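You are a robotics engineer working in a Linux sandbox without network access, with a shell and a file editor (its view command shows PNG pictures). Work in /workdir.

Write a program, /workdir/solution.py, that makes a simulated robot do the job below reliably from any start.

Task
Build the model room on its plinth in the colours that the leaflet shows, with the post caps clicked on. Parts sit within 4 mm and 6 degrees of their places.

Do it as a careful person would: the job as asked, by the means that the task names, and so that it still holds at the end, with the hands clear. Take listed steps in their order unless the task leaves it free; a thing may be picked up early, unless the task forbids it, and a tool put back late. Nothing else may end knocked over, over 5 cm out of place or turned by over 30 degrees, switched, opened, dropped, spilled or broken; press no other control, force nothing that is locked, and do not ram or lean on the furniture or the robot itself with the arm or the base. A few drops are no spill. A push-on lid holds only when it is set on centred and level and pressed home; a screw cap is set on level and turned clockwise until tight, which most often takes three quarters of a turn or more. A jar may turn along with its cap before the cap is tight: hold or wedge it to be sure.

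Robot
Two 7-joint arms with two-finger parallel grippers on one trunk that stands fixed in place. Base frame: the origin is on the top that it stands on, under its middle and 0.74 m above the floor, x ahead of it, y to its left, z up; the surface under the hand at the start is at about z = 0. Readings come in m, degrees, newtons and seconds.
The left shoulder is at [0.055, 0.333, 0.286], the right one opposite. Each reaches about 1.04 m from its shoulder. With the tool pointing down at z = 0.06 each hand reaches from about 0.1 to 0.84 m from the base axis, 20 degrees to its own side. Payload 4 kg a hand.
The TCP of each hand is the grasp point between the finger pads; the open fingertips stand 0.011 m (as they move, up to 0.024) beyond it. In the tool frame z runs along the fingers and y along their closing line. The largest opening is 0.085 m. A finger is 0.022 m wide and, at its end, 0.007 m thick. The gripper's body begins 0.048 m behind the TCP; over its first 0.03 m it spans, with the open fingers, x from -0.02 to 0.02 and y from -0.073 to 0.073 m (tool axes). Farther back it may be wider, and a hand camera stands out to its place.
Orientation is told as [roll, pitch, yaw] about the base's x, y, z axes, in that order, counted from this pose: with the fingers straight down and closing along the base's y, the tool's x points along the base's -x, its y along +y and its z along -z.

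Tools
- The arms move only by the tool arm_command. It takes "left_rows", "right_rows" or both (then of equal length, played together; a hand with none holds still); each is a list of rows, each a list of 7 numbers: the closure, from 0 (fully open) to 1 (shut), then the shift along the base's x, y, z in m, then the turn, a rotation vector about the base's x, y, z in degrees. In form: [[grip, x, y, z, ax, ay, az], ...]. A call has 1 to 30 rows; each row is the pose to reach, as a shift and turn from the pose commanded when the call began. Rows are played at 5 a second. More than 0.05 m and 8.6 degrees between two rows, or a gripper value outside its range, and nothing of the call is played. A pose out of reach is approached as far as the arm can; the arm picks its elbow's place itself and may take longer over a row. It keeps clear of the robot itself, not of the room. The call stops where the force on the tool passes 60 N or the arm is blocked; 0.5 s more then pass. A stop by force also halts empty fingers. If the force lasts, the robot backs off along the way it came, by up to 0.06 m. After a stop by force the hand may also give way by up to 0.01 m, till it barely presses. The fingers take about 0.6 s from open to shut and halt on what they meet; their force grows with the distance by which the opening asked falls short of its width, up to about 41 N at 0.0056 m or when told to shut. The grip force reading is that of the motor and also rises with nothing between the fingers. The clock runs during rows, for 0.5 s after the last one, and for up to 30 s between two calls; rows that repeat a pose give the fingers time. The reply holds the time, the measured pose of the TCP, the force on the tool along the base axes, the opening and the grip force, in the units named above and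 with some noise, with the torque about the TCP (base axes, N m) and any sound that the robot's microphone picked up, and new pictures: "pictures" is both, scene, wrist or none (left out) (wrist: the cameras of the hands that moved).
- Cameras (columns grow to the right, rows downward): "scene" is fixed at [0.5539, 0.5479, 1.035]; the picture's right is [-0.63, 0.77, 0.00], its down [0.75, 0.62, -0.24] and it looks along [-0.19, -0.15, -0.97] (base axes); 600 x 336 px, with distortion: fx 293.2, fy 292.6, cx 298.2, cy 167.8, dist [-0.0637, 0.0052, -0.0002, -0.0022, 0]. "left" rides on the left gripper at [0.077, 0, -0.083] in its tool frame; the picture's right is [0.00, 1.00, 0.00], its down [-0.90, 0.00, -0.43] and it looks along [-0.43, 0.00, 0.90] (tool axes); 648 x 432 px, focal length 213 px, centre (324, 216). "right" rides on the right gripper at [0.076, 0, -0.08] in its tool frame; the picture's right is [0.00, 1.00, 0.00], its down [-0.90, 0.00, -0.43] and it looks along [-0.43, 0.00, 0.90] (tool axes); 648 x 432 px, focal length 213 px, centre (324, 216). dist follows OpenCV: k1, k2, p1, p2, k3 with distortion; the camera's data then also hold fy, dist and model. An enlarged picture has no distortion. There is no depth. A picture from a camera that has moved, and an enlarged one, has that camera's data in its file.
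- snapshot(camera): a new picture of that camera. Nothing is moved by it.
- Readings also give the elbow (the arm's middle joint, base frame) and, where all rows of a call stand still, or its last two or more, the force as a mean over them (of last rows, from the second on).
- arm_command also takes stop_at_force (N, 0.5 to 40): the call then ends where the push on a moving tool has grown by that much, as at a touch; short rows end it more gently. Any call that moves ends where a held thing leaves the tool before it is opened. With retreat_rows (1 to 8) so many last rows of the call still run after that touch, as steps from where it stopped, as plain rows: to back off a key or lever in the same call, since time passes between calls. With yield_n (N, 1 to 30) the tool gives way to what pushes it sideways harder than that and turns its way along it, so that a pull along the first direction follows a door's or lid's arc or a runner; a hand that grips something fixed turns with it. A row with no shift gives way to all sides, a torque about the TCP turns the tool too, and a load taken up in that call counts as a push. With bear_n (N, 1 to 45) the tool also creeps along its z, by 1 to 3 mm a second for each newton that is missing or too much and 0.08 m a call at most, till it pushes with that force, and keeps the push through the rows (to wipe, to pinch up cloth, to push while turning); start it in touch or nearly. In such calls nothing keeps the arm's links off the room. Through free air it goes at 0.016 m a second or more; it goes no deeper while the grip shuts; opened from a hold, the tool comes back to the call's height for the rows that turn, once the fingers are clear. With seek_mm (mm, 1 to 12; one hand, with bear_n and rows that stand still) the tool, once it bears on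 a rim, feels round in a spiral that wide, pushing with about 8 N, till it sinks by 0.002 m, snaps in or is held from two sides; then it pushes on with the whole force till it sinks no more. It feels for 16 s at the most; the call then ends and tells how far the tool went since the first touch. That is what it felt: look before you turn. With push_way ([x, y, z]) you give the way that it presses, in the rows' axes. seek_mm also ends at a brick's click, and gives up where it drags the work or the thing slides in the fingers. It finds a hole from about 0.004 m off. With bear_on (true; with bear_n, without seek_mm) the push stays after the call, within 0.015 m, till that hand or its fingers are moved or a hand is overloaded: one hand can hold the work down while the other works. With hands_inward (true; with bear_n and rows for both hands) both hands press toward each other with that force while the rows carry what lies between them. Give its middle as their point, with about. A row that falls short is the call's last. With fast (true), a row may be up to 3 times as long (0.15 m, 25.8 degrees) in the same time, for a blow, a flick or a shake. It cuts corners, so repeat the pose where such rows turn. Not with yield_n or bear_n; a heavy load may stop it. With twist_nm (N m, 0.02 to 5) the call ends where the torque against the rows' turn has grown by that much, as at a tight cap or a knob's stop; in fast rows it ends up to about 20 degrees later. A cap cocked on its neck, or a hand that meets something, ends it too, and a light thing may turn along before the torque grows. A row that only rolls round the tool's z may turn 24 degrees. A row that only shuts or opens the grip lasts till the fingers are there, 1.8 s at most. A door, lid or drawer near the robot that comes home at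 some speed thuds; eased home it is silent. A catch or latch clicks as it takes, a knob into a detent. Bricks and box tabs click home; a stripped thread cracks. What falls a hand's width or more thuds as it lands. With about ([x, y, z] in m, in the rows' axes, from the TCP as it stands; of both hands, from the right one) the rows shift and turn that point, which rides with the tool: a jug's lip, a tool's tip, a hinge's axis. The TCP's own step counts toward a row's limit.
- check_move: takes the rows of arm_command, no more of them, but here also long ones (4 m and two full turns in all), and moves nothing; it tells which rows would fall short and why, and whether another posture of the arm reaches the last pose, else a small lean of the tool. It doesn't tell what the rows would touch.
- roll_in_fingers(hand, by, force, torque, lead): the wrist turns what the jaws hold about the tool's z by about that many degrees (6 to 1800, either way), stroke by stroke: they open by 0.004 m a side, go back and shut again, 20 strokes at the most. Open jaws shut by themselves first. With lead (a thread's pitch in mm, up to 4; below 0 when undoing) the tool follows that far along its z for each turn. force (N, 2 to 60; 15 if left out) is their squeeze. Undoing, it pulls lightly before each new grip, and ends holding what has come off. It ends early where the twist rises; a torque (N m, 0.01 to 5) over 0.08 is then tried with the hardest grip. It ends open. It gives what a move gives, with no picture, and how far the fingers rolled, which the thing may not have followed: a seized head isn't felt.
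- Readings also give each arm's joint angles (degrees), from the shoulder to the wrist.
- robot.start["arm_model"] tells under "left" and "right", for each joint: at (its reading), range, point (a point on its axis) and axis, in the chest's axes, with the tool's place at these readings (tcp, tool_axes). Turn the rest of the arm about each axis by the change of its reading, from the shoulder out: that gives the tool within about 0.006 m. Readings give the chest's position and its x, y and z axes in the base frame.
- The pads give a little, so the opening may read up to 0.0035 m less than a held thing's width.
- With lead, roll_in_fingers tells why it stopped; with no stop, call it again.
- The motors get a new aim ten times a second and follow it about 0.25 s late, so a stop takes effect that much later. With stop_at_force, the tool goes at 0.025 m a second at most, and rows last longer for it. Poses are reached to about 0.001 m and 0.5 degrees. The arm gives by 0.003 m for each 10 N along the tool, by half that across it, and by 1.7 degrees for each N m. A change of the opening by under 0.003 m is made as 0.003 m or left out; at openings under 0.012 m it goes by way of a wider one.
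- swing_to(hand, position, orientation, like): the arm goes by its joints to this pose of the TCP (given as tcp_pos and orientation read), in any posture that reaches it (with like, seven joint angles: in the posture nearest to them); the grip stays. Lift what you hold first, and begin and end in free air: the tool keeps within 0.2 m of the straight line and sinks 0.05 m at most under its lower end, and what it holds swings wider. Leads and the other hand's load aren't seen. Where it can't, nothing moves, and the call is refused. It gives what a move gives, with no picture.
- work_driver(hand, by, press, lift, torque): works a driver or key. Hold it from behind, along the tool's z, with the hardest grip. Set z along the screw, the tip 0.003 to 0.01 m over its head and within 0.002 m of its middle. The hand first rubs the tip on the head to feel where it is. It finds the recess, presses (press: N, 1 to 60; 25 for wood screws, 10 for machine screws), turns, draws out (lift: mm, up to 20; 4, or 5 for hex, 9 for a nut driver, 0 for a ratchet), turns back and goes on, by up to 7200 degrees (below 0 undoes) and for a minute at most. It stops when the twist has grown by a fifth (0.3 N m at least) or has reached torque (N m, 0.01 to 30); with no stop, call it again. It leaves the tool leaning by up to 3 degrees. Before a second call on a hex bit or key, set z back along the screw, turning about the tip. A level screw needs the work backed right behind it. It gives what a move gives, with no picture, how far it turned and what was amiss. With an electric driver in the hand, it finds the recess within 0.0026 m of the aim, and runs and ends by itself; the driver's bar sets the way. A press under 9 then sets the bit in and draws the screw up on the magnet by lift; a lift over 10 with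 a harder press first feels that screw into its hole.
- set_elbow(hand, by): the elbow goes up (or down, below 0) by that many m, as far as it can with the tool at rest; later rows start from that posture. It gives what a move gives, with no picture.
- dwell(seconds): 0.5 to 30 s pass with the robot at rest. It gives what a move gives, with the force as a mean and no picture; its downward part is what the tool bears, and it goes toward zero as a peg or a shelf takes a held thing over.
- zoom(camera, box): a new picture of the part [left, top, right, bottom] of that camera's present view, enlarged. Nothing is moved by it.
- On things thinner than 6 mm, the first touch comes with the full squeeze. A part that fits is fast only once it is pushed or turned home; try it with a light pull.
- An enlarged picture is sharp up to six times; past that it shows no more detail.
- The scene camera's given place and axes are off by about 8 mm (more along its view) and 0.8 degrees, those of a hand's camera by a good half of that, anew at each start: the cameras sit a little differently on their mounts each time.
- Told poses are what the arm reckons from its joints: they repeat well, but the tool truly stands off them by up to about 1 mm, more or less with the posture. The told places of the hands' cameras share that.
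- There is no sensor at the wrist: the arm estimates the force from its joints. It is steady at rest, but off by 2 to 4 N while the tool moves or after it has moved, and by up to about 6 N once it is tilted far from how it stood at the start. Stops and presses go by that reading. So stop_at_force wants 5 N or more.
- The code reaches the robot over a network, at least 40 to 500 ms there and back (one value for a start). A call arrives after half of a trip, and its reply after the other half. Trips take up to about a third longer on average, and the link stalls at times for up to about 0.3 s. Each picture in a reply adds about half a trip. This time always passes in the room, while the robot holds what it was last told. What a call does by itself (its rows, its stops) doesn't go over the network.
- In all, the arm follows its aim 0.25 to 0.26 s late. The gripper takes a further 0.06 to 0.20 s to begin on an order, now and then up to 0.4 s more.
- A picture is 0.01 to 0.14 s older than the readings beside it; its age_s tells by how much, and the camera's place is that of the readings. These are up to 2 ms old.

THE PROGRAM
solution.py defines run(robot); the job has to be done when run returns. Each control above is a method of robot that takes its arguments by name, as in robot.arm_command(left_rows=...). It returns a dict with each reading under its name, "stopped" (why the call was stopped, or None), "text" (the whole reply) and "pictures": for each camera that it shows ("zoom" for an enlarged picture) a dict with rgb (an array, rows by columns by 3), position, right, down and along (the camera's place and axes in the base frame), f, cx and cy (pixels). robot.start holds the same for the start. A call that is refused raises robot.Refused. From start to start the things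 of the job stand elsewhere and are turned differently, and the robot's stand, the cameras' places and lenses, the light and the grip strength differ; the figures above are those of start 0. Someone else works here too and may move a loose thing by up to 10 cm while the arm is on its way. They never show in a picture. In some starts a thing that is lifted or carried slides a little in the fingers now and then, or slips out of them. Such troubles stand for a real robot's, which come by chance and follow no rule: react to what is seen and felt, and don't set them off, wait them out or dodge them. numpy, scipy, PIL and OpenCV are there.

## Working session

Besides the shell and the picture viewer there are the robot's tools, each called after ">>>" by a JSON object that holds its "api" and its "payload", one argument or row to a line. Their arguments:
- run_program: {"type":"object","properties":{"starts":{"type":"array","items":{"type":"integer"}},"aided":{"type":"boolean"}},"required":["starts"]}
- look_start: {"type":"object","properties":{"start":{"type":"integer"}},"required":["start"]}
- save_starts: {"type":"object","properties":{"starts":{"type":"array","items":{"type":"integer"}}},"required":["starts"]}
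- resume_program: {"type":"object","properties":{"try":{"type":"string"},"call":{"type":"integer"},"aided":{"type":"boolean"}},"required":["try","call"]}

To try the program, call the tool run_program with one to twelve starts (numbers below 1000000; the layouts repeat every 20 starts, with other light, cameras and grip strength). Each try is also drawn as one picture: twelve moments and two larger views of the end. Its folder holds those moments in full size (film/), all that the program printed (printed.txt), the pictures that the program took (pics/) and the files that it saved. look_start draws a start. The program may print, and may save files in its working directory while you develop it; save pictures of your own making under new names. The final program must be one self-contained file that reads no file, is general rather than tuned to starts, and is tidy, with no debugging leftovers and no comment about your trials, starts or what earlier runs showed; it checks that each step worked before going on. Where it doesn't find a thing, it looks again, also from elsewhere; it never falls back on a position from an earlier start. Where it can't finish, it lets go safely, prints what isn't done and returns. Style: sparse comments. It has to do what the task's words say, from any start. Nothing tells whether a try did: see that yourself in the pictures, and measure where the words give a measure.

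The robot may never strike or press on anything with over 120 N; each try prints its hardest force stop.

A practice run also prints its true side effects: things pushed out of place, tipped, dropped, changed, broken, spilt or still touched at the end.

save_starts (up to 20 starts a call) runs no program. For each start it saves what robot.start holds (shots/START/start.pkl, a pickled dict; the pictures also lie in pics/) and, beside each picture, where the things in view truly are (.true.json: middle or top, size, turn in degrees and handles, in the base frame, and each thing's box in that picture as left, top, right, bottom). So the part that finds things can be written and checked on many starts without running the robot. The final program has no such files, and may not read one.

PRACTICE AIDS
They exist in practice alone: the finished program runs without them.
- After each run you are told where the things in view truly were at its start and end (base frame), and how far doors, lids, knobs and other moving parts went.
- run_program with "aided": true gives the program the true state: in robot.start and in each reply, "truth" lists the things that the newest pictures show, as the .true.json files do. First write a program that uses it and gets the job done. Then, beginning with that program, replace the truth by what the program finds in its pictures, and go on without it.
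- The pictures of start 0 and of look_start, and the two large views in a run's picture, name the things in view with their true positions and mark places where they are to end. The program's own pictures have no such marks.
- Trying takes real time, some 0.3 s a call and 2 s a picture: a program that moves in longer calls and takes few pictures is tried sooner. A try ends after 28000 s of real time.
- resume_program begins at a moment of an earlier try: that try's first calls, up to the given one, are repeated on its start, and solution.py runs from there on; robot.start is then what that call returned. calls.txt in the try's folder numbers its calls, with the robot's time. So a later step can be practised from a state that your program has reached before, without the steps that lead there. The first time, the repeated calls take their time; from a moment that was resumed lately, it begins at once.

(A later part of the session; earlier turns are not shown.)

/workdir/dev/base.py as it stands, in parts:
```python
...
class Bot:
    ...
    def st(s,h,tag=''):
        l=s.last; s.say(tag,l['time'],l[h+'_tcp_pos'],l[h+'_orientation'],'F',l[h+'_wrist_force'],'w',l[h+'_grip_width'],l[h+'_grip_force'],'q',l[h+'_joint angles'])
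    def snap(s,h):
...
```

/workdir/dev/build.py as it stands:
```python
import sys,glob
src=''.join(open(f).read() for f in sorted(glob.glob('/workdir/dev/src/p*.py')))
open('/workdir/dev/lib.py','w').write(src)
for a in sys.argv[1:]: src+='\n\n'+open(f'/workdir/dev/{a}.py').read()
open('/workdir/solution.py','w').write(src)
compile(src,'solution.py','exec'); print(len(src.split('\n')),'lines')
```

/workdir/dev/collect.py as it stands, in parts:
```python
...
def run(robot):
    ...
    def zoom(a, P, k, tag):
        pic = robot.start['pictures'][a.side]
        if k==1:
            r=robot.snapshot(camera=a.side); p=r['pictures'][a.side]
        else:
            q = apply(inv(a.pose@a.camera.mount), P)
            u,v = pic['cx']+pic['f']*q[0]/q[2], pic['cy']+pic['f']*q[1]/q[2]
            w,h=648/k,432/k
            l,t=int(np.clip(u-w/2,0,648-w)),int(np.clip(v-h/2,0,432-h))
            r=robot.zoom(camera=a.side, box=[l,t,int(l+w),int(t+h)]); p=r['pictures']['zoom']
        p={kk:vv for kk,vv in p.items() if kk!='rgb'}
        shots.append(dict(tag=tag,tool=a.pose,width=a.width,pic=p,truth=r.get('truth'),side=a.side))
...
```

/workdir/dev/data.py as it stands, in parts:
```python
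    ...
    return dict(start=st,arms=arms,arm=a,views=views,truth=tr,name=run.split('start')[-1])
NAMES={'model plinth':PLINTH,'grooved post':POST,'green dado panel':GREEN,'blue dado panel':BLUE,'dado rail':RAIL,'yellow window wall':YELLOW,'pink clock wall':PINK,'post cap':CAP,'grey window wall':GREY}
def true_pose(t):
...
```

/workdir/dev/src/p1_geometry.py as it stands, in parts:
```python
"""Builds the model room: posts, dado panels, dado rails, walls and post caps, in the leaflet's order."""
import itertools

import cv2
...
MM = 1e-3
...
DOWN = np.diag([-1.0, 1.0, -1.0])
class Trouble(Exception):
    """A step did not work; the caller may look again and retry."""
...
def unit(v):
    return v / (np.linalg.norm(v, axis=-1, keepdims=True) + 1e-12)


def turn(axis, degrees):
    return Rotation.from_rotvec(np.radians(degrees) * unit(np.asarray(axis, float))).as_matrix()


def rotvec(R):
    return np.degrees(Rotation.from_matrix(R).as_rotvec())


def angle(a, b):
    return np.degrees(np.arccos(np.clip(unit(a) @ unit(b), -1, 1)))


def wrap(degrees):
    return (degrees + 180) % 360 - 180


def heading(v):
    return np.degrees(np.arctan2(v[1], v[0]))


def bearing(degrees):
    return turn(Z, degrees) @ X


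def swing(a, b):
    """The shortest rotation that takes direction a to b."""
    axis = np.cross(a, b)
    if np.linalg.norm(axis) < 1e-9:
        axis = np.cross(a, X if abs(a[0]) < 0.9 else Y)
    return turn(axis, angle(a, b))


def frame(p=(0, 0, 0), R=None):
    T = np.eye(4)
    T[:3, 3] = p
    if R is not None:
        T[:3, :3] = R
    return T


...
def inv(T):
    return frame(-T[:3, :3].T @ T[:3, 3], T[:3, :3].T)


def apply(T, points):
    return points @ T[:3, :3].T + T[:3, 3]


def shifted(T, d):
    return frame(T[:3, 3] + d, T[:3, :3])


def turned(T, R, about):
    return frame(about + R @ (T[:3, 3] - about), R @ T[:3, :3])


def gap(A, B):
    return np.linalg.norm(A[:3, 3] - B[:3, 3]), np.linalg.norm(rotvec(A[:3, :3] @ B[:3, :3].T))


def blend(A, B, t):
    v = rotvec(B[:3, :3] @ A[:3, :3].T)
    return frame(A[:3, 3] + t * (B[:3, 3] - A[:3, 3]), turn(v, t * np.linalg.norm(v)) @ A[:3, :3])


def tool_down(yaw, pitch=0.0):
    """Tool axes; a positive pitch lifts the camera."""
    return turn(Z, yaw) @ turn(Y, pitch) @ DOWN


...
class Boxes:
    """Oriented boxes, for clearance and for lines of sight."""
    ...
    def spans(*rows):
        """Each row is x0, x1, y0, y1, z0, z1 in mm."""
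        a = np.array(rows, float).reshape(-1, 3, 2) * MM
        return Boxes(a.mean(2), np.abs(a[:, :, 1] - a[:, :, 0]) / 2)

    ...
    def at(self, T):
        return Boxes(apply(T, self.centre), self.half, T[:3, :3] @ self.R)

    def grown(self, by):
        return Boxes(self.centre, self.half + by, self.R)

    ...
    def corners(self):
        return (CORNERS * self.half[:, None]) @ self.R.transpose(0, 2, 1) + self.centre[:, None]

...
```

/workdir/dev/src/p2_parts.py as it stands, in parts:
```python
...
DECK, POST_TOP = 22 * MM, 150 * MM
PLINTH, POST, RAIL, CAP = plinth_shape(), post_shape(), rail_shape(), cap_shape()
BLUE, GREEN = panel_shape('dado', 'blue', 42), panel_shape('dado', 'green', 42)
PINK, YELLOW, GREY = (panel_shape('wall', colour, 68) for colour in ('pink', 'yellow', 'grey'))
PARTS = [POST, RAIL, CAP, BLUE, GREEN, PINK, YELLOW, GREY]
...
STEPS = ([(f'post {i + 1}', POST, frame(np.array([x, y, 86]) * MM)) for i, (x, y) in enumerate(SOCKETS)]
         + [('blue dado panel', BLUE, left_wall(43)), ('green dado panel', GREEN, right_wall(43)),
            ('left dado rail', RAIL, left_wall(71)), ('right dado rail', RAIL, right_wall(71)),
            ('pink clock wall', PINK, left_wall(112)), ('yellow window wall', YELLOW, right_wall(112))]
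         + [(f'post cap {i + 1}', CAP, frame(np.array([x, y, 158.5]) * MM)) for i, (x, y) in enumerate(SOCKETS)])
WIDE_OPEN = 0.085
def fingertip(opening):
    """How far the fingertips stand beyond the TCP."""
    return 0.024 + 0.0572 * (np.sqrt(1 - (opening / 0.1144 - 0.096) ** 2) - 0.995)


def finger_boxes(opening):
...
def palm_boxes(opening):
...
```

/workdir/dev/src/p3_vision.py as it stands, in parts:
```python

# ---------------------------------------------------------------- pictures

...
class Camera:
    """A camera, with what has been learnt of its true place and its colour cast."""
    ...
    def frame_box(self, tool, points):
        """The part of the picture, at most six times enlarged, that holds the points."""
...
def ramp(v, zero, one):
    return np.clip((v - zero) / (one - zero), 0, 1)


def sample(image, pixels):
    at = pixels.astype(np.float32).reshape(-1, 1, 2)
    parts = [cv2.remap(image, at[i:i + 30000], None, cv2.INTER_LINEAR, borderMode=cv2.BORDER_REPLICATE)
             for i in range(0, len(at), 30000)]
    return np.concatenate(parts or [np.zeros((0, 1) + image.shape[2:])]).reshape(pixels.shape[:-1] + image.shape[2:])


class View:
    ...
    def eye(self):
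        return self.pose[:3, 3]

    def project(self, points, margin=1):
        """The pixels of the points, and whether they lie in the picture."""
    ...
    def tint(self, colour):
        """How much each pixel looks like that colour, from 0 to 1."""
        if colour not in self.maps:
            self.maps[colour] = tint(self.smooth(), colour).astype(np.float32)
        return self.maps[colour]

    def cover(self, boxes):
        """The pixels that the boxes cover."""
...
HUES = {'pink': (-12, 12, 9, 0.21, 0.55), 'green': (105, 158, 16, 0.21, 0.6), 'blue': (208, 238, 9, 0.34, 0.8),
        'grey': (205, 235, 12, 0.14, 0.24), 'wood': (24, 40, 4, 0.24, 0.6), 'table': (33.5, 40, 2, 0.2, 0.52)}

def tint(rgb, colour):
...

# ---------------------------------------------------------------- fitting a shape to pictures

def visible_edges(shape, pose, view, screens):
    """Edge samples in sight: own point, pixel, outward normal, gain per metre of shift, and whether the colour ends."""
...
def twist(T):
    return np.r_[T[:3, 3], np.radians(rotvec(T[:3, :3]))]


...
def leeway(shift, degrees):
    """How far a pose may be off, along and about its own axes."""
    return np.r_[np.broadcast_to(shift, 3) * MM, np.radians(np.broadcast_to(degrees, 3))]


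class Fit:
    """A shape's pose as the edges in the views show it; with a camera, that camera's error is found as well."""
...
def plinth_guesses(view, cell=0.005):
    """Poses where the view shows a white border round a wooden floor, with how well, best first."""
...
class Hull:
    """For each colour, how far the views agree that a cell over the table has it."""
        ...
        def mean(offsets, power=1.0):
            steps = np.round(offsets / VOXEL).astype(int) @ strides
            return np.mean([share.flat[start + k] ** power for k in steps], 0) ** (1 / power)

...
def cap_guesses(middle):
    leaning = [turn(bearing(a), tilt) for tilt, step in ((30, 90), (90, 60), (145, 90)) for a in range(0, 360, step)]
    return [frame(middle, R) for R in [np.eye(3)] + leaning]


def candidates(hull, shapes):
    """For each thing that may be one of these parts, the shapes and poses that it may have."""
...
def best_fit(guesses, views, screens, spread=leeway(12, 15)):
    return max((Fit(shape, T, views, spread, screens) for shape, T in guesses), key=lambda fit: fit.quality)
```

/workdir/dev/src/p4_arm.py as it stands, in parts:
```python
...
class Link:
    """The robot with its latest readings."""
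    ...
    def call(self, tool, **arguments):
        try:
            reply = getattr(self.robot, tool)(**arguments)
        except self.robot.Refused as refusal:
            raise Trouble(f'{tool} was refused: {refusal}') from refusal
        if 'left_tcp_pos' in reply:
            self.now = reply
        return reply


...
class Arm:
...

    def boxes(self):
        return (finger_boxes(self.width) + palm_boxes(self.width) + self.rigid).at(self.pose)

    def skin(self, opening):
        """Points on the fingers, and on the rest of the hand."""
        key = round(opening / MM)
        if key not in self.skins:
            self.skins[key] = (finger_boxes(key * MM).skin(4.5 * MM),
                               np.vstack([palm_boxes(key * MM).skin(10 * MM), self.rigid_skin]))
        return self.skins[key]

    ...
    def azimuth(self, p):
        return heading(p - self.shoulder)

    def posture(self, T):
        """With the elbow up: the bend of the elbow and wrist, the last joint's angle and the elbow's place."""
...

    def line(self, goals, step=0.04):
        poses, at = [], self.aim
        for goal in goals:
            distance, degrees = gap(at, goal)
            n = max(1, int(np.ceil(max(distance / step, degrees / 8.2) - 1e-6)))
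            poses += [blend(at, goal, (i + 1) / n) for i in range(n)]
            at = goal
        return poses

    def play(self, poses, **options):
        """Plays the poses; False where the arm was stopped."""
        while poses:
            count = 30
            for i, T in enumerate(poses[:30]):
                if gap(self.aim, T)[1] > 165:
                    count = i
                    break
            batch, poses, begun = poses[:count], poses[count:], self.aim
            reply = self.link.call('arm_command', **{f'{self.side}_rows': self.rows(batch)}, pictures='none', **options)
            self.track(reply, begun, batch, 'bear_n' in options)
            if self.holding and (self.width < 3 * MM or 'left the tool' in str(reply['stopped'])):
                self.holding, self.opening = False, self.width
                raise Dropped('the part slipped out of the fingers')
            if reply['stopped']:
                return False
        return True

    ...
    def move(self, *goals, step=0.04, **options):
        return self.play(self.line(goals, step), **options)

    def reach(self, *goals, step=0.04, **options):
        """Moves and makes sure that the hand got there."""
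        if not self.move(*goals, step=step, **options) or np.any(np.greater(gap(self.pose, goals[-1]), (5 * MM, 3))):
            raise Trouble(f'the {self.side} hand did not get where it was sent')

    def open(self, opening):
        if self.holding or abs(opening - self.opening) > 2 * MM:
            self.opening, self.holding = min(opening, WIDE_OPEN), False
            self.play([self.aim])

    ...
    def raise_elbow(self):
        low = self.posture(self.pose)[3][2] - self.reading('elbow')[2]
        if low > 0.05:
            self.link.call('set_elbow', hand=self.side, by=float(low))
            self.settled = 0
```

```bash
cd /workdir
cat > dev/src/p5_plan.py <<'E'


# ---------------------------------------------------------------- choosing how to hold a part

TRAY = 8 * MM


class Room:
    """What a hand has to keep clear of: boxes, the table, and patches of tray near the work."""

    def __init__(self, boxes, trays=()):
        self.boxes = boxes
        self.trays = cKDTree(trays) if len(trays) else None

    def around(self, point):
        room = Room(self.boxes.near(point, 0.4))
        room.trays = self.trays
        return room

    def height(self, points):
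        above = points[:, 2].copy()
        low = above < TRAY + 4 * MM
        if self.trays and low.any():
            above[low] -= TRAY * (self.trays.query(points[low, :2])[0] < 2.5 * MM)
        return above.min()

    def distance(self, points, limit=0.03):
        low, high = points.min(0) - limit, points.max(0) + limit
        extent = np.einsum('nij,nj->ni', np.abs(self.boxes.R), self.boxes.half)
        least = limit
        for i in np.flatnonzero(np.all((self.boxes.centre + extent > low) & (self.boxes.centre - extent < high), 1)):
            near = points[np.all(np.abs(points - self.boxes.centre[i]) < extent[i] + least, 1)]
            if len(near):
                least = min(least, Boxes(self.boxes.centre[i], self.boxes.half[i], self.boxes.R[i]).distance(near).min())
        return least

    def strain(self, arm, T, opening, way=Z, rises=(0, 0.02, 0.05)):
        """The cost of bringing the hand to this pose along the way; infinite where it cannot be there."""
        ease = arm.ease(T)
        if ease < 1:
            return np.inf
        fingers, body = (apply(T, points) for points in arm.skin(opening))
        if self.height(fingers) < 1.2 * MM or body[:, 2].min() < 12 * MM:
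            return np.inf
        slack = 1.0
        for rise in rises:
            slack = min(slack, 2 * (self.distance(fingers + rise * way) - 1.2 * MM), self.distance(body + rise * way) - 5 * MM)
            if slack < 0:
                return np.inf
        ease = min(ease, arm.ease(shifted(T, 0.1 * way)))
        if ease < 1:
            return np.inf
        return (2 * np.exp(-slack / (4 * MM)) + 2 * np.exp(-ease / 6) + 2 * ramp(body[:, 2].min(), 0.05, 0.012)
                + (angle(T[:3, 2], -Z) / 30) ** 2)


class Grip:
    def __init__(self, shape, R, spot, bite, width):
        self.width, self.across = width * MM, abs(R[2, 1]) > 0.5
        tip = fingertip(self.width)
        self.tool = frame(np.array(spot) * MM + (bite * MM - tip) * R[:, 2], R)
        pad = np.array([(x, self.width / 2 - 1.2 * MM, z) for x in np.arange(-10, 11, 2) * MM
                        for z in tip - np.arange(0.5, 37, 1) * MM])
        self.touch = np.count_nonzero(shape.boxes.distance(apply(self.tool, pad)) < 0)
        self.cost = 0.0


@functools.cache
def grips(shape):
    """Ways to hold the shape, best first; its flips give the others."""
    length, thickness, height = shape.size / MM
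    pitches = [p * s for p in (0, 5, 10, 15, 20, 25, 32, 40, 48, 56) for s in (1, -1)][1:]
    steep = [p * s for p in range(65, 160, 10) for s in (1, -1)]
    if shape is CAP:
        ways = itertools.product(pitches + steep, [(0, 0, -2)], (7.5, 6, 4.5, 3, 1.5, 0, -1.5))
    elif shape is POST:
        ways = itertools.product(pitches + steep[:8], [(0, 0, z) for z in (44, 20, 0)], (24, 16, 9, 5, 2))
    elif shape is RAIL:
        ways = itertools.product(pitches[:15], [(x, 0, 0) for x in (0, -15, 15, -30, 30)], (5, 3.5, 2, 0.5, -1, -2.5))
    else:
        spots = [(x, 0, height / 2 - 12) for x in (0, -12, 12, -25, 25, -45, 45)]
        ways = list(itertools.product(pitches + steep[:6], spots, (18, 11, 4) if shape.kind == 'wall' else (13, 10, 4)))
        ways += itertools.product((150, 165, 180, 195, 210), [(0, 0, 12 - height / 2)], (10, 4))
    found = [Grip(shape, tool_down(0, pitch), spot, bite, thickness) for pitch, spot, bite in ways]
    if length > 100:
        ways = itertools.product((0, 180), pitches[:11], (0, -18, 18), (9, 6, 4.5, 3, 1.6, 0.5))
        found += [Grip(shape, turn(X, 90) @ tool_down(yaw, pitch), (x, 0, 0), bite, height) for yaw, pitch, x, bite in ways]
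    for across in (False, True):
        family = [grip for grip in found if grip.across == across and grip.touch]
        for grip in family:
            share = grip.touch / max(other.touch for other in family)
            middle = grip.tool[:3, 3] + 0.012 * grip.tool[:3, 2]
            grip.cost = -3 * np.log(share) + abs(middle[0]) / 0.025 + (shape is POST) * abs(middle[2] - 0.032) / 0.04
    return sorted((grip for grip in found if grip.touch > 8), key=lambda grip: grip.cost)


def approach(T):
    """The way out from a grip: as nearly upward as the pads allow."""
    return unit(Z - T[2, 1] * T[:3, 1])


def choose_grip(arm, room, shape, pose, afterwards, shunned):
    """The cheapest (cost, pose of the part, grip, opening) for which afterwards(grip) has a finite cost too."""
    options = []
    for flip in shape.flips:
        for grip in grips(shape):
            T = pose @ flip @ grip.tool
            if T[2, 2] < -0.5 and abs(T[2, 1]) < 0.8:
                options.append((grip.cost + (np.degrees(np.arccos(min(1, -T[2, 2]))) / 30) ** 2, len(options), flip, grip, T))
    best, later = None, {}
    for bound, _, flip, grip, T in sorted(options):
        if best and bound >= best[0]:
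            break
        if later.get(grip, 0) + bound >= (best[0] if best else np.inf):
            continue
        cost, opening = min((room.strain(arm, T, opening, approach(T)) + extra, opening) for extra, opening in (
            (0, min(grip.width + 16 * MM, WIDE_OPEN)), (1, grip.width + 8 * MM)))
        if cost == np.inf or room.height(apply(T, arm.skin(grip.width)[0])) < 1.2 * MM:
            continue
        if grip not in later:
            later[grip] = afterwards(grip)
        cost += grip.cost + later[grip] + sum(3.0 for S in shunned if np.all(np.less(gap(S, T), (12 * MM, 25))))
        if cost < (best[0] if best else np.inf):
            best = cost, pose @ flip, grip, opening
    return best
E
cat > dev/src/p6_job.py <<'E'


# ---------------------------------------------------------------- looking round the table

LOOKOUT = 0.205
BORDER = Boxes.spans((-95, 95, 61, 95, 0, 22), (-95, -61, -95, 95, 0, 22), (87, 95, -95, 95, 0, 22), (-95, 95, -95, -87, 0, 22))
ON_TABLE = leeway((25, 25, 0.4), (0.05, 0.05, 8))
FINE = (3, 2, 1.2, 1.2)


def outline(shape, pose, margin):
    return Boxes((0, 0, 0), shape.size / 2 + margin).at(pose).corners()[0]


def levelled(pose):
    """The pose, turned so that its axis nearest to the vertical is vertical."""
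    axis = pose[:3, np.abs(pose[2, :3]).argmax()]
    return turned(pose, swing(axis, Z * np.sign(axis[2])), pose[:3, 3])


class Bench:
    """The arms, and what is known of the plinth and the parts."""

    def __init__(self, robot):
        self.link = Link(robot)
        self.arm, self.helper = Arm(self.link, 'left'), Arm(self.link, 'right')
        self.plinth = None
        self.built, self.loose, self.leads = {}, [], []
        self.stands, self.trays = Boxes(), ()
        self.held, self.sweeps, self.overview = None, 0, []

    def look(self, points=None, arm=None):
        arm = arm or self.arm
        if points is None:
            picture = self.link.call('snapshot', camera=arm.side)['pictures'][arm.side]
        else:
            picture = self.link.call('zoom', camera=arm.side, box=arm.camera.frame_box(arm.pose, points))['pictures']['zoom']
        return View(picture, arm.camera, arm.front())

    def structure(self, without=None):
        return sum((shape.boxes.at(self.plinth @ T) for name, (shape, T) in self.built.items() if name != without), Boxes())

    def screens(self, without=None):
        """All known things but the plinth and one loose or built part."""
        return sum((thing.shape.boxes.at(thing.pose) for thing in self.loose if thing is not without), self.structure(without))

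    def room(self, without=None):
        boxes = self.stands
        for arm in (self.arm, self.helper):
            boxes += sum((Boxes(arm.shoulder * (1, 1, 0.5), (0.06, 0.025, 0.2), turn(Z, a)) for a in range(0, 180, 45)), Boxes())
        if self.plinth is not None:
            boxes += PLINTH.boxes.at(self.plinth) + self.screens(without)
        return Room(boxes, self.trays)

    def travel(self, goal, arm=None):
        """Up, across at the lowest clear height, and down to the goal."""
        arm = arm or self.arm
        start, winding = arm.aim, arm.winding(arm.aim, goal)
        distance, degrees = gap(start, goal)
        if distance < 0.012 and degrees < 6:
            return arm.reach(goal)
        points = np.vstack([skin[::2] for skin in arm.skin(max(arm.opening, arm.width))])
        if self.held and arm.holding:
            points = np.vstack([points, apply(self.held[1], self.held[0].skin)])
        height, room = max(start[2, 3], goal[2, 3]), self.room()
        route = arm.route(*(shifted(T, (height - T[2, 3]) * Z) for T in (start, goal)), winding)
        lift, floor = 0.0, 0.08 if np.linalg.norm((start - goal)[:2, 3]) > 0.06 else 0.03
        for T in route:
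            low = apply(T, points)
            low = low[low[:, 2] < min(low[:, 2].min() + 0.15, 0.2)]
            while len(low) and lift < 0.3 and (low[:, 2].min() + lift < floor or room.distance(low + lift * Z) < 0.012):
                lift += 0.01
        route = [shifted(T, lift * Z) for T in route]
        rise = arm.line([shifted(start, (height + lift - start[2, 3]) * Z)])
        arm.play(rise + route + steps(route[-1], goal, 0.04))
        if np.any(np.greater(gap(arm.pose, goal), (5 * MM, 3))):
            raise Trouble(f'the {arm.side} hand did not get where it was sent')
        arm.raise_elbow()

    def vantage(self, place, yaw, height=LOOKOUT):
        """The hand over the place, or as near to that as it can be; at yaw 0 the camera is on the far side."""
        arm = self.arm
        out = arm.azimuth(place)
        p = arm.shoulder * (1, 1, 0) + np.clip(arm.radius(place), 0.22, 0.64) * bearing(out) + height * Z
        return frame(p, tool_down(out + 180 + yaw))

    def circle(self, place, points, yaws=(-115, 0, 115)):
        """Views of the points from several sides."""
        views, roll = [], self.arm.posture(self.arm.aim)[2]
        for yaw in sorted(yaws, reverse=roll < 0):
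            self.travel(self.vantage(place, yaw))
            views.append(self.look(points))
        return views

    def park(self, arm):
        out = 0.0
        yaw = np.clip(-arm.posture(arm.aim)[2], -120, 120)
        self.travel(frame(arm.shoulder * (1, 1, 0) + (0.3, 0, 0.33), tool_down(out + 180 + yaw)), arm)

    def spot_plinth(self):
        """A first idea of where the plinth is."""
        pictures, arms = self.link.robot.start['pictures'], (self.arm, self.helper)
        views = [View(pictures[arm.side], arm.camera, arm.front()) for arm in arms]
        views.append(View(pictures['scene'], Camera(pictures['scene'])))
        for out in (0, 30, -30, None):
            guesses = [guess for view in views for guess in plinth_guesses(view) if guess[0] > 0.64]
            if guesses:
                return max(guesses, key=lambda guess: guess[0])[1]
            for arm in arms if out is not None else ():
                self.travel(frame(arm.shoulder * (1, 1, 0) + 0.34 * bearing(out) + 0.3 * Z, tool_down(out + 180)), arm)
            views = [self.look(arm=arm) for arm in arms]
        raise Trouble('the plinth is nowhere in sight')

    def set_up(self):
        """Picks the working arm, finds its camera's true place and colour cast on the plinth, and surveys the table."""
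        place = self.spot_plinth()[:3, 3]
        self.arm, self.helper = sorted((self.arm, self.helper), key=lambda arm: arm.radius(place))
        self.park(self.helper)
        for _ in range(4):
            self.travel(self.vantage(place, np.clip(-self.arm.posture(self.arm.aim)[2], -90, 90), 0.27))
            guesses = plinth_guesses(self.look())
            if not guesses:
                continue
            place = guesses[0][1][:3, 3]
            views = self.circle(place, outline(PLINTH, guesses[0][1], 0.02), (-135, -45, 45, 135))
            fit = Fit(PLINTH, guesses[0][1], views, ON_TABLE, reach=(16, 12, 9, 7, 5) + FINE, camera=self.arm.camera)
            if fit.score > 0.75:
                break
            self.arm.camera.error = np.eye(4)
        else:
            raise Trouble('the plinth could not be measured')
        self.plinth = fit.pose
        balance_on_plinth(views, self.plinth)
        self.sweep(views)

    def sweep(self, plinth_views=()):
        """Looks over the table, each time from other places, and notes where parts seem to be."""
        arm, centre = self.arm, self.plinth[:3, 3]
        span, outward = (54, 63, 45, 72)[self.sweeps % 4], 0.04 * (self.sweeps % 3)
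        turns = np.linspace(-span, span, 7) * (1 if wrap(arm.azimuth(arm.aim[:3, 3]) - arm.azimuth(centre)) < 0 else -1)
        self.sweeps += 1
        self.overview = []
        for i, degrees in enumerate(turns):
            radius = max(arm.radius(centre), 0.25) + (0.09 + outward) * (i % 2 == self.sweeps % 2)
            self.travel(self.vantage(arm.shoulder + radius * bearing(arm.azimuth(centre) + degrees), 0, 0.26))
            self.overview.append(self.look())
        if plinth_views:
            self.plinth = Fit(PLINTH, self.plinth, plinth_views + self.overview, ON_TABLE, reach=FINE, camera=arm.camera).pose
        self.leads = [fit for fit in self.detect(self.overview, centre, 0.5) if fit.quality > 0.25]
        for lead in self.leads:
            if lead.quality > 0.75 and all(gap(lead.pose, thing.pose)[0] > 0.02 for thing in self.loose):
                self.loose.append(lead)

    def detect(self, views, centre, radius):
        """Fits for all that looks like a loose part, best first."""
        known = self.structure()
        shapes = [shape for shape in PARTS if shape is GREY or any(shape is s and name not in self.built for name, s, _ in STEPS)]
        hull = Hull(views, {shape.colour for shape in shapes}, centre, radius, BORDER.at(self.plinth) + known)
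        known += PLINTH.boxes.at(self.plinth)
        fits = sorted((best_fit(guesses, views, known) for guesses in candidates(hull, shapes)), key=lambda fit: -fit.quality)
        kept = []
        for fit in fits:
            taken = sum((other.shape.boxes.at(other.pose) for other in kept), known)
            if np.mean(taken.distance(apply(fit.pose, fit.shape.skin)) < 1 * MM) < 0.45:
                kept.append(fit)
        return kept

    def inspect(self, place):
        """A close look at the parts round a place."""
        region = np.array([(x, y, z) for x in (-0.11, 0.11) for y in (-0.11, 0.11) for z in (0, 0.1)]) + place * (1, 1, 0)
        views = self.circle(place, region)
        self.track_plinth(views, needed=False)
        found = [fit for fit in self.detect(views, place, 0.17) if fit.quality > 0.4]
        self.loose = [thing for thing in self.loose if np.linalg.norm(thing.pose[:2, 3] - place[:2]) > 0.1
                      and all(gap(thing.pose, fit.pose)[0] > 0.02 for fit in found)] + found
        for i, thing in enumerate(self.loose):
            if thing in found:
                self.loose[i] = self.refine(thing, views)
        self.loose = [thing for thing in self.loose if thing.quality > 0.55 or thing.shape is GREY]
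        for thing in self.loose:
            if thing.shape is POST and thing.pose[2, 2] > 0.99 and self.stands.distance(thing.pose[None, :3, 3]) > 0.07:
                self.stands += Boxes.spans((-19, 19, -19, 19, -89, -63)).at(thing.pose)
        ticks = np.arange(-0.1, 0.1, 2 * MM)
        cells = np.array([(x, y, TRAY) for x in ticks for y in ticks]) + place * (1, 1, 0)
        self.trays = cells[share_seen(views, 'tray', cells, self.screens()) > 0.6, :2]
        return views

    def refine(self, thing, views):
        """The part's pose with its neighbours taken into account; level, if that fits as well."""
        screens, shape = self.screens(thing) + PLINTH.boxes.at(self.plinth), thing.shape
        guesses = cap_guesses(thing.pose[:3, 3]) if shape is CAP else [thing.pose]
        free = best_fit([(shape, T) for T in guesses], views, screens, leeway(8, 15))
        flat = frame(free.pose[:3, 3]) if shape is CAP else levelled(free.pose)
        level = Fit(shape, flat, views, leeway(5, np.where(np.abs(flat[2, :3]) > 0.9, 5, 0.05)), screens, (5,) + FINE)
        return level if level.quality > free.quality - 0.025 else free

    def track_plinth(self, views, needed=True, held=Boxes()):
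        """Follows the plinth, which is loose; True if it is where it was thought to be."""
        fit = Fit(PLINTH, self.plinth, views, ON_TABLE, self.screens() + held, (7, 5) + FINE)
        if fit.score > 0.5 and fit.count > 60:
            if needed or gap(fit.pose, self.plinth)[0] > 2 * MM:
                self.plinth = fit.pose
            return True
        return False

    def find_plinth(self):
        for yaw, height in ((0, 0.3), (90, 0.33), (-90, 0.33)):
            self.travel(self.vantage(self.plinth[:3, 3], yaw, height))
            view, was = self.look(), self.plinth
            held = self.held[0].boxes.at(self.arm.pose @ self.held[1]) if self.held else Boxes()
            fits = []
            for pose in [was] + [T @ frame(R=turn(Z, a)) for _, T in plinth_guesses(view)[:3] for a in range(0, 360, 90)]:
                self.plinth = pose
                fits.append(Fit(PLINTH, pose, [view], ON_TABLE, self.structure() + held, (14, 10, 7, 5) + FINE))
            best = max(fits, key=lambda fit: fit.score * min(fit.count, 150))
            self.plinth = best.pose if best.score > 0.6 else was
            if best.score > 0.6:
                return
        raise Trouble('the plinth was not found again')
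E
python3 - <<'E'
p='/workdir/dev/src/p1_geometry.py'
s=open(p).read()
s=s.replace("import itertools\n","import functools\nimport itertools\n")
s=s.replace('''def tool_down(''','''def steps(A, B, length, degrees=8.2):
    n = max(1, int(np.ceil(max(np.divide(gap(A, B), (length, degrees))) - 1e-6)))
    return [blend(A, B, (i + 1) / n) for i in range(n)]


def tool_down(''')
open(p,'w').write(s)
p='/workdir/dev/src/p4_arm.py'
s=open(p).read()
a=s.index("    def boxes(self):"); b=s.index("    def skin(self")
s=s[:a]+'''    def front(self):
        """The fingers and the palm as they stand."""
        return (finger_boxes(self.width) + palm_boxes(self.width)).at(self.pose)

'''+s[b:]
a=s.index("    def line(self"); b=s.index("    def play(self")
s=s[:a]+'''    def line(self, goals, step=0.04):
        return [T for a, b in zip([self.aim, *goals], goals) for T in steps(a, b, step)]

'''+s[b:]
open(p,'w').write(s)
p='/workdir/dev/src/p3_vision.py'
s=open(p).read()
s=s.replace("'table': (33.5, 40, 2, 0.2, 0.52)}","'table': (33.5, 40, 2, 0.2, 0.52),\n        'tray': (24, 31.8, 2, 0.3, 0.65)}")
s=s.replace('''# ---------------------------------------------------------------- fitting''','''def share_seen(views, colour, points, screens):
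    """For each point, the share of the views that see it in which it has the colour."""
    yes, seen = np.zeros((2, len(points)))
    for view in views:
        pixels, inside = view.project(points)
        clear = inside * sample((~view.cover(screens + view.hand.grown(2 * MM))).astype(np.float32), pixels)
        yes, seen = yes + clear * sample(view.tint(colour), pixels), seen + clear
    return yes / (seen + 0.05)


def balance_on_plinth(views, plinth):
    points = apply(plinth, np.array([p for t in range(-55, 56, 5) for p in ((t, 78, 22), (-78, t, 22))]) * MM)
    seen = [sample(view.rgb, pixels[inside]) for view in views for pixels, inside in [view.project(points)]]
    white = np.median(np.vstack(seen), 0)
    views[0].camera.balance = (white.mean() / white).astype(np.float32)
    for view in views:
        view.maps.clear()


# ---------------------------------------------------------------- fitting''',1)
open(p,'w').write(s)
E
cat > dev/src/p7_build.py <<'E'


# ---------------------------------------------------------------- building

def posts_of(target):
    """The names of the posts that a part at this place of the plinth goes between or onto."""
    return [name for name, shape, T in STEPS if shape is POST and np.linalg.norm((T - target)[:2, 3]) < 0.08]


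def entry_height(shape, target):
    """How far over its seat a part first meets what it goes into."""
    if shape is POST:
        return 16 * MM
    return POST_TOP + 8 * MM + shape.size[2] / 2 - target[2, 3]


class Builder(Bench):
    def __init__(self, robot):
        super().__init__(robot)
        self.shunned = []

    def seat(self, shape, target):
        """Where a part ends and where it enters, with the posts standing as they were seen."""
        seat = self.plinth @ target
        entry = shifted(seat, entry_height(shape, target) * Z)
        if shape is not POST:
            tops = [apply(self.plinth @ self.built[name][1], 0.064 * Z) for name in posts_of(target)]
            entry[:2, 3] = np.mean(tops, 0)[:2]
            if shape is CAP:
                seat[:2, 3] = entry[:2, 3]
            else:
                entry[:3, :3] = turn(Z, (heading(tops[1] - tops[0]) - heading(seat[:3, 0]) + 90) % 180 - 90) @ seat[:3, :3]
        return seat, entry

    def best_setting(self, shape, target, tool, width):
        """Cost, flip and height of release for putting a part in its place with the tool at this pose on it."""
        seat = self.seat(shape, target)[0]
        room, best = self.room().around(seat[:3, 3]), (np.inf, None, 0)
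        for flip in shape.flips[::2 if shape is CAP else 1]:
            T = seat @ flip @ tool
            if T[2, 2] < -0.6 and abs(T[2, 1]) < 0.2:
                for early in (0, 0.008, 0.016, 0.024, 0.034) if shape.size[0] > 0.1 else (0,):
                    if early / 0.02 < best[0]:
                        cost = room.strain(self.arm, shifted(T, early * Z), width + 8 * MM, rises=(0, 0.015, 0.04, 0.07))
                        best = min(best, (cost + early / 0.02, flip, early), key=lambda option: option[0])
        return best

    def locate(self, shape):
        """A loose part of this shape, freshly seen from close by."""
        for _ in range(3):
            tried = []
            for lead in sorted(self.loose + self.leads, key=lambda fit: -fit.quality):
                place = lead.pose[:3, 3]
                alike = lead.shape is shape or (lead.shape.colour == shape.colour and lead.quality < 0.7)
                if alike and len(tried) < 4 and all(np.linalg.norm((place - p)[:2]) > 0.06 for p in tried):
                    tried.append(place)
                    self.leads = [other for other in self.leads if other is not lead]
                    self.inspect(place)
                    near = [thing for thing in self.loose if thing.shape is shape and thing.quality > 0.65
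                            and np.linalg.norm((thing.pose[:3, 3] - place)[:2]) < 0.08]
                    if near:
                        return max(near, key=lambda thing: thing.quality - 3 * gap(thing.pose, lead.pose)[0])
            self.sweep()
        raise Trouble(f'no {shape.colour} {shape.kind} was found')

    def pick(self, thing, pose, grip, opening):
        arm, shape = self.arm, thing.shape
        T = pose @ grip.tool
        way = approach(T)
        tips = apply(T, arm.skin(opening)[0])
        rise = ((apply(pose, shape.skin) @ way).max() - (tips @ way).min()) + 0.012
        arm.opening = opening
        self.travel(shifted(T, rise * way))
        view = self.look(outline(shape, pose, 0.012))
        upright = np.abs(pose[2, :3]) > 0.7
        spread = leeway(np.where(upright, 0.5, 4), np.where(upright & (shape is not CAP), 3, 0.3))
        fit = Fit(shape, pose, [view], spread, self.screens(thing) + PLINTH.boxes.at(self.plinth), (6, 4) + FINE)
        if fit.count > 15 and (fit.quality < 0.4 or gap(fit.pose, pose)[0] > 5 * MM):
            raise Trouble(f'the {shape.kind} is not where it was')
        T = fit.pose @ grip.tool
        arm.reach(shifted(T, rise * way))
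        self.shunned.append(T)
        if not arm.feel(T, 7) and gap(arm.pose, T)[0] > 2 * MM:
            arm.move(shifted(arm.aim, rise * way))
            raise Trouble(f'the fingers met something beside the {shape.kind}')
        if abs(arm.grip() - grip.width + 1 * MM) > 3 * MM:
            arm.open(opening)
            arm.move(shifted(arm.aim, rise * way))
            raise Trouble(f'the fingers did not close on the {shape.kind}')
        self.shunned.pop()
        self.loose.remove(thing)
        self.leads = [lead for lead in self.leads if gap(lead.pose, pose)[0] > 0.02]
        self.held = shape, inv(grip.tool)
        arm.move(shifted(arm.aim, 0.028 * Z), step=0.01)

    def measure_hold(self, views):
        """Finds how the part sits in the fingers now."""
        shape, hold = self.held
        pose, screens = self.arm.pose @ hold, self.structure()
        spread = leeway((2.5, 1, 6), (0.4, 5 if shape is CAP else 2, 0.4))
        fits = [Fit(shape, pose, views, spread, screens, (4,) + FINE, start=shifted(pose, -slid * Z)) for slid in (0, 0.005, 0.011)]
        fit = max(fits, key=lambda fit: fit.quality)
        if fit.quality > 0.35:
            self.held = shape, inv(self.arm.pose) @ fit.pose
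        return fit

    def measure_posts(self, names, views, held=Boxes()):
        for name in names:
            pose = self.plinth @ self.built[name][1]
            foot = frame((0, 0, -0.07))
            fit = Fit(POST, pose, views, leeway((1, 1, 0.3), (0.8, 0.8, 1)), self.screens(name) + held + PLINTH.boxes.at(self.plinth), FINE)
            if fit.score + fit.creases > 0.5:
                self.built[name] = POST, inv(self.plinth) @ fit.pose

    def line_up(self, target, flip):
        """Holds the part just over its entry, going by pictures that show both."""
        arm, shape = self.arm, self.held[0]
        for _ in range(4):
            self.travel(shifted(self.seat(shape, target)[1], 0.012 * Z) @ flip @ inv(self.held[1]))
            pose = arm.pose @ self.held[1]
            near = outline(shape, pose, 0.014)
            views = [self.look(np.vstack([near, outline(PLINTH, self.plinth, 0)])), self.look(near)]
            self.measure_hold(views)
            held = shape.boxes.at(arm.pose @ self.held[1]).grown(0.5 * MM)
            if not self.track_plinth(views, held=held):
                self.find_plinth()
                continue
            if shape is not POST:
                self.measure_posts(posts_of(target), views, held)
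            goal = shifted(self.seat(shape, target)[1], 0.012 * Z) @ flip @ inv(self.held[1])
            if np.linalg.norm((goal - arm.pose)[:2, 3]) < 3 * MM and gap(goal, arm.pose)[1] < 3:
                return
        raise Trouble(f'the {shape.kind} could not be lined up')

    def let_go(self):
        arm = self.arm
        arm.open(arm.width + 9 * MM)
        self.held = None
        arm.move(shifted(arm.aim, 0.045 * approach(arm.aim)), step=0.015)

    def put(self, target):
        """Lowers the held part into its place and lets go."""
        arm, shape = self.arm, self.held[0]
        cost, flip, early = self.best_setting(shape, target, inv(self.held[1]), arm.width)
        if cost == np.inf:
            raise Trouble(f'the hand has no room to put the {shape.kind} in')
        for aside in ((0, 0), (0, 0), (0, 1), (0, -1), (1, 0), (-1, 0)):
            self.line_up(target, flip)
            seat, entry = (T @ flip @ frame(np.r_[aside, 0] * MM) @ inv(self.held[1]) for T in self.seat(shape, target))
            arm.reach(shifted(entry, 0.005 * Z), step=0.01)
            if self.lower(shape, seat, entry, early):
                return self.let_go()
            arm.move(shifted(entry, 0.012 * Z), step=0.015)
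        raise Trouble(f'the {shape.kind} would not go in')

    def lower(self, shape, seat, entry, early):
        arm = self.arm
        if shape is CAP:
            arm.feel(shifted(seat, -3 * MM * Z), 8, 0.002)
            return arm.press(30)
        if shape is POST:
            arm.feel(shifted(seat, -5 * MM * Z), 12, 0.002)
            return arm.pose[2, 3] - seat[2, 3] < 9 * MM
        if not arm.feel(shifted(entry, -0.018 * Z), 9, 0.002):
            return False
        arm.feel(shifted(seat, (early or -2 * MM) * Z), 9)
        return arm.pose[2, 3] - seat[2, 3] < early + 0.02

    def check(self, name, shape, target):
        """How far the part is from its place, by a look from two sides; None if it is not there."""
        seat = self.plinth @ target
        views = self.circle(seat[:3, 3], outline(shape, seat, 0.035), (-60, 60))
        self.track_plinth(views, needed=False)
        screens = self.screens(name) + PLINTH.boxes.at(self.plinth)
        seat = self.plinth @ target
        fit = best_fit([(shape, shifted(seat, h * Z)) for h in (0, 0.008, 0.02)], views, screens, leeway((2, 2, 6), 3))
        return fit

    def do(self, name, shape, target):
        thing = self.locate(shape)
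        room = self.room(thing).around(thing.pose[:3, 3])
        plan = choose_grip(self.arm, room, shape, thing.pose,
                           lambda grip: self.best_setting(shape, target, grip.tool, grip.width)[0], self.shunned)
        if not plan:
            raise Trouble('no grip')
        self.pick(thing, *plan[1:])
        self.put(target)
        fit = self.check(name, shape, target)
        self.built[name] = shape, inv(self.plinth) @ fit.pose if shape is POST else target


def run(robot):
    job = Builder(robot)
    job.set_up()
    for step in STEPS:
        job.do(*step)
E
python3 - <<'E'
p='/workdir/dev/src/p4_arm.py'
s=open(p).read()
s=s.replace('''    def open(self, opening):''','''    def feel(self, goal, force, step=0.004):
        """Moves slowly; False where it meets something first."""
        return self.move(goal, step=step, stop_at_force=force)

    def press(self, force, **options):
        """Pushes straight down; True if something clicked."""
        self.play([self.aim] * 10, bear_n=force, push_way=[0, 0, -1], **options)
        return True

    def open(self, opening):''')
open(p,'w').write(s)
E
cat > dev/debug.py <<'E'
import time as _time, traceback as _tb, pickle as _pk
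_log = open('log.txt', 'w')
_S = dict(n=0, truth=[], job=None, depth=0)
_NAMES = {'model plinth': PLINTH, 'grooved post': POST, 'green dado panel': GREEN, 'blue dado panel': BLUE, 'dado rail': RAIL,
          'yellow window wall': YELLOW, 'pink clock wall': PINK, 'post cap': CAP, 'grey window wall': GREY}
def _say(*a):
    print(f"[{_S['n']}]" + ' ' * _S['depth'], *a, file=_log, flush=True)
def _v(p, k=1e3, d=1):
    return '(' + ','.join(f'{x * k:.{d}f}' for x in np.ravel(p)) + ')'
def _true(shape, p):
    ts = [t for t in _S['truth'] if _NAMES.get(t['name']) is shape]
    if not ts: return ''
    off = np.array([0, 0, .004 if shape is POST else -.011 if shape is PLINTH else 0])
    t = min(ts, key=lambda t: np.linalg.norm(t['centre'] + off - p))
    return f" true{_v(t['centre'] + off, d=0)}y{t['yaw']:.0f}t{t['tilt']}"
def _fit(f):
    return (f"{f.shape.kind[:4]}/{f.shape.colour[:3]} q{f.quality:.2f} s{f.score:.2f} n{f.count} {_v(f.pose[:3, 3])}"
            f"y{heading(f.pose[:3, 0]):.1f}t{angle(f.pose[:3, 2], Z):.1f}" + _true(f.shape, f.pose[:3, 3]))
_call = Link.call
def _logged_call(self, tool, **k):
    _S['n'] += 1
    r = _call(self, tool, **k)
    if r.get('truth'): _S['truth'] = r['truth']
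    if 'left_tcp_pos' in r:
        side = 'right' if 'right_rows' in k or k.get('hand') == 'right' else 'left'
        extra = {a: b for a, b in k.items() if not a.endswith('rows') and a != 'pictures'}
        odd = {a: b for a, b in r.items() if not a.startswith(('left_', 'right_', 'chest')) and a not in ('time', 'text', 'pictures', 'truth', 'stopped')}
        if r['stopped'] or extra or odd:
            _say(' >', tool[:7], side[0], extra, _v(r[side + '_tcp_pos']), 'F', _v(r[side + '_wrist_force'], 1), 'w', r[side + '_grip_width'],
                 str(r['stopped'] or '')[:60], odd or '')
    return r
Link.call = _logged_call
def _wrap(cls, name, before=None, after=None):
    old = getattr(cls, name)
    def new(self, *a, **k):
        if before: _say(name, before(self, *a, **k))
        _S['depth'] += 1
        try:
            r = old(self, *a, **k)
        except Trouble as e:
            if not getattr(e, 'told', 0): _say('!!', name, repr(e)); e.told = 1
            raise
        finally:
            _S['depth'] -= 1
        if after: _say(name, '->', after(self, r, *a, **k))
        return r
    setattr(cls, name, new)
_init = View.__init__
def _view_init(self, *a, **k):
    _init(self, *a, **k); self.n = _S['n']
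View.__init__ = _view_init
def _draw(tag, views, fits, screens=None):
    for v in views:
        im = v.rgb[..., ::-1].copy()
        for sh, pose in fits:
            _, _, px, _, _, ends = visible_edges(sh, pose, v, screens or Boxes())
            for p, e in zip(px, ends):
                cv2.circle(im, tuple(int(x * 16) for x in p), 14, (0, 0, 255) if e else (255, 128, 0), -1, cv2.LINE_AA, 4)
        cv2.imwrite(f'o{v.n:04d}_{tag}.jpg', im)
def _after_inspect(self, views, place):
    _draw('insp', views, [(t.shape, t.pose) for t in self.loose])
    return ''.join('\n       ' + _fit(t) for t in self.loose if np.linalg.norm((t.pose[:3, 3] - place)[:2]) < .09)
def _after_hold(self, fit, views):
    _draw('hold', views, [(fit.shape, fit.pose), (PLINTH, self.plinth)] + [(s, self.plinth @ T) for s, T in self.built.values() if s is POST])
    return _fit(fit) + ' hold' + _v(self.held[1][:3, 3]) + _v(rotvec(self.held[1][:3, :3] @ DOWN), 1) + ' sd' + _v(fit.doubt[:3], d=2)
_wrap(Bench, 'set_up', None, lambda s, r: f"{s.arm.side} plinth{_v(s.plinth[:3, 3])}y{heading(s.plinth[:3, 0]):.1f}{_true(PLINTH, s.plinth[:3, 3])} cam{_v(twist(s.arm.camera.error)[:3])}{_v(twist(s.arm.camera.error)[3:], 57.3, 2)}")
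_wrap(Bench, 'sweep', None, lambda s, r, *a: ' '.join(f"{f.shape.kind[:4]}/{f.shape.colour[:2]}{f.quality:.2f}{_v(f.pose[:2, 3], d=0)}" for f in s.leads))
_wrap(Bench, 'inspect', None, _after_inspect)
_wrap(Bench, 'find_plinth', lambda s: '', lambda s, r: _v(s.plinth[:3, 3]) + _true(PLINTH, s.plinth[:3, 3]))
_wrap(Builder, 'pick', lambda s, t, pose, g, o: f"{_fit(t)} grip{_v(g.tool[:3, 3], d=0)} pitch{angle(g.tool[:3, 2], -Z):.0f} cost{g.cost:.1f} open{o * 1e3:.0f}", lambda s, r, *a: f'w{s.arm.width}')
_wrap(Builder, 'measure_hold', None, _after_hold)
_wrap(Builder, 'measure_posts', None, lambda s, r, names, *a: ' '.join(_v(apply(s.built[n][1], .064 * Z)) for n in names))
_wrap(Builder, 'lower', lambda s, sh, seat, entry, early: f'seat{_v(seat[:3, 3])} entry{_v(entry[:3, 3])} early{early}', lambda s, r, sh, *a: f'{r}' + _true(sh, (s.arm.pose @ s.held[1])[:3, 3]))
_wrap(Builder, 'check', None, lambda s, r, name, sh, target: _fit(r) + ' off' + _v((inv(s.plinth) @ r.pose - target)[:3, 3]) + ' pl' + _v(s.plinth[:2, 3]) + _true(PLINTH, s.plinth[:3, 3]))
_wrap(Builder, 'do', lambda s, name, *a: f"=========== {name} t={s.link.now['time']:.0f} cpu={_time.process_time():.0f}")
_run = run
def run(robot):
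    _S['truth'] = robot.start.get('truth') or []
    try:
        _run(robot)
    except Exception:
        _say(_tb.format_exc()[-1500:]); print('failed')
E
python3 dev/build.py debug && cd dev && cat > t7.py <<'E'
from data import *
for sh in PARTS[:6]:
    t0=time.time(); g=grips(sh); print(sh.kind,len(g),f'{time.time()-t0:.1f}s',[(np.round(x.tool[:3,3]*1e3).tolist(),round(angle(x.tool[:3,2],-Z)),x.touch,round(x.cost,1)) for x in g[:3]])
E
python3 t7.py
```

```text
1550 lines
post 405 0.1s [([0.0, 0.0, 44.0], 0, np.int64(296), np.float64(0.0)), ([0.0, 0.0, 42.0], 0, np.int64(296), np.float64(0.0)), ([0.0, 0.0, 39.0], 0, np.int64(296), np.float64(0.1))]
rail 846 0.2s [([6.0, -14.0, 0.0], 90, np.int64(143), np.float64(0.1)), ([-6.0, -14.0, 0.0], 90, np.int64(143), np.float64(0.1)), ([-6.0, -14.0, 0.0], 90, np.int64(143), np.float64(0.1))]
cap 273 0.1s [([0.0, 0.0, 14.0], 0, np.int64(60), np.float64(0.0)), ([0.0, 0.0, 16.0], 0, np.int64(60), np.float64(0.0)), ([1.0, 0.0, 14.0], 5, np.int64(57), np.float64(0.2))]
dado 931 0.2s [([6.0, -12.0, 0.0], 90, np.int64(72), np.float64(0.0)), ([-6.0, -12.0, 0.0], 90, np.int64(72), np.float64(0.0)), ([-6.0, -12.0, 0.0], 90, np.int64(72), np.float64(0.0))]
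dado 931 0.2s [([6.0, -12.0, 0.0], 90, np.int64(72), np.float64(0.0)), ([-6.0, -12.0, 0.0], 90, np.int64(72), np.float64(0.0)), ([-6.0, -12.0, 0.0], 90, np.int64(72), np.float64(0.0))]
wall 931 0.2s [([13.0, 0.0, 23.0], 85, np.int64(404), np.float64(0.1)), ([-13.0, 0.0, 23.0], 85, np.int64(404), np.float64(0.1)), ([3.0, -7.0, 0.0], 90, np.int64(72), np.float64(0.1))]
```

>>> {"api": "run_program", "payload": {
  "starts": [4],
  "aided": true
}}

```text
start 4: the program ran to its end; ended at 648 s after 374 calls; force stops 0; side effects: none; picture: runs/014_start4/film.png
truly, at the start (base frame, m): model plinth middle [0.366, 0.36, 0.011], turned -138.0 degrees; grooved post middle [0.28, 0.536, 0.085], turned 90.0 degrees; grooved post middle [0.28, 0.59, 0.085], turned 90.0 degrees; grooved post middle [0.28, 0.644, 0.085], turned 90.0 degrees; green dado panel middle [0.403, 0.077, 0.029], turned 85.0 degrees; blue dado panel middle [0.447, 0.073, 0.029], turned 85.0 degrees; dado rail middle [0.395, 0.59, 0.015], turned 90.0 degrees; dado rail middle [0.44, 0.59, 0.015], turned 90.0 degrees; yellow window wall middle [0.272, 0.088, 0.042], turned 85.0 degrees; pink clock wall middle [0.359, 0.08, 0.042], turned 85.0 degrees; post cap middle [0.34, 0.534, 0.017], turned 90.0 degrees; post cap middle [0.34, 0.59, 0.017], turned 90.0 degrees; post cap middle [0.34, 0.646, 0.017], turned 90.0 degrees; grey window wall middle [0.316, 0.084, 0.042], turned 85.0 degrees; wall panel rack middle [0.359, 0.08, 0.01], turned 85.0 degrees; post rack middle [0.355, 0.59, 0.014], turned 90.0 degrees
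truly, at the end (base frame, m): model plinth middle [0.366, 0.36, 0.011], turned -138.0 degrees; grooved post middle [0.36, 0.256, 0.08], turned 42.0 degrees; grooved post middle [0.311, 0.408, 0.033], turned 132.0 degrees; grooved post middle [0.47, 0.356, 0.08], turned 42.0 degrees; green dado panel middle [0.415, 0.306, 0.043], turned -138.0 degrees; blue dado panel middle [0.42, 0.415, 0.035], turned 113.0 degrees; dado rail middle [0.4, 0.399, 0.037], turned -53.0 degrees; dado rail middle [0.416, 0.308, 0.071], turned 41.0 degrees; yellow window wall middle [0.416, 0.307, 0.112], turned -138.0 degrees; pink clock wall middle [0.444, 0.433, 0.032], turned -166.0 degrees; post cap middle [0.472, 0.357, 0.158], turned -128.0 degrees; post cap middle [0.341, 0.485, 0.009], turned 142.0 degrees; post cap middle [0.368, 0.261, 0.16], turned 105.0 degrees; post rack middle [0.354, 0.59, 0.014], turned 90.0 degrees; dose collar middle [0.23, -0.255, 0.007], turned 90.0 degrees; plunger knob middle [0.227, -0.18, 0.013], turned 90.0 degrees
```

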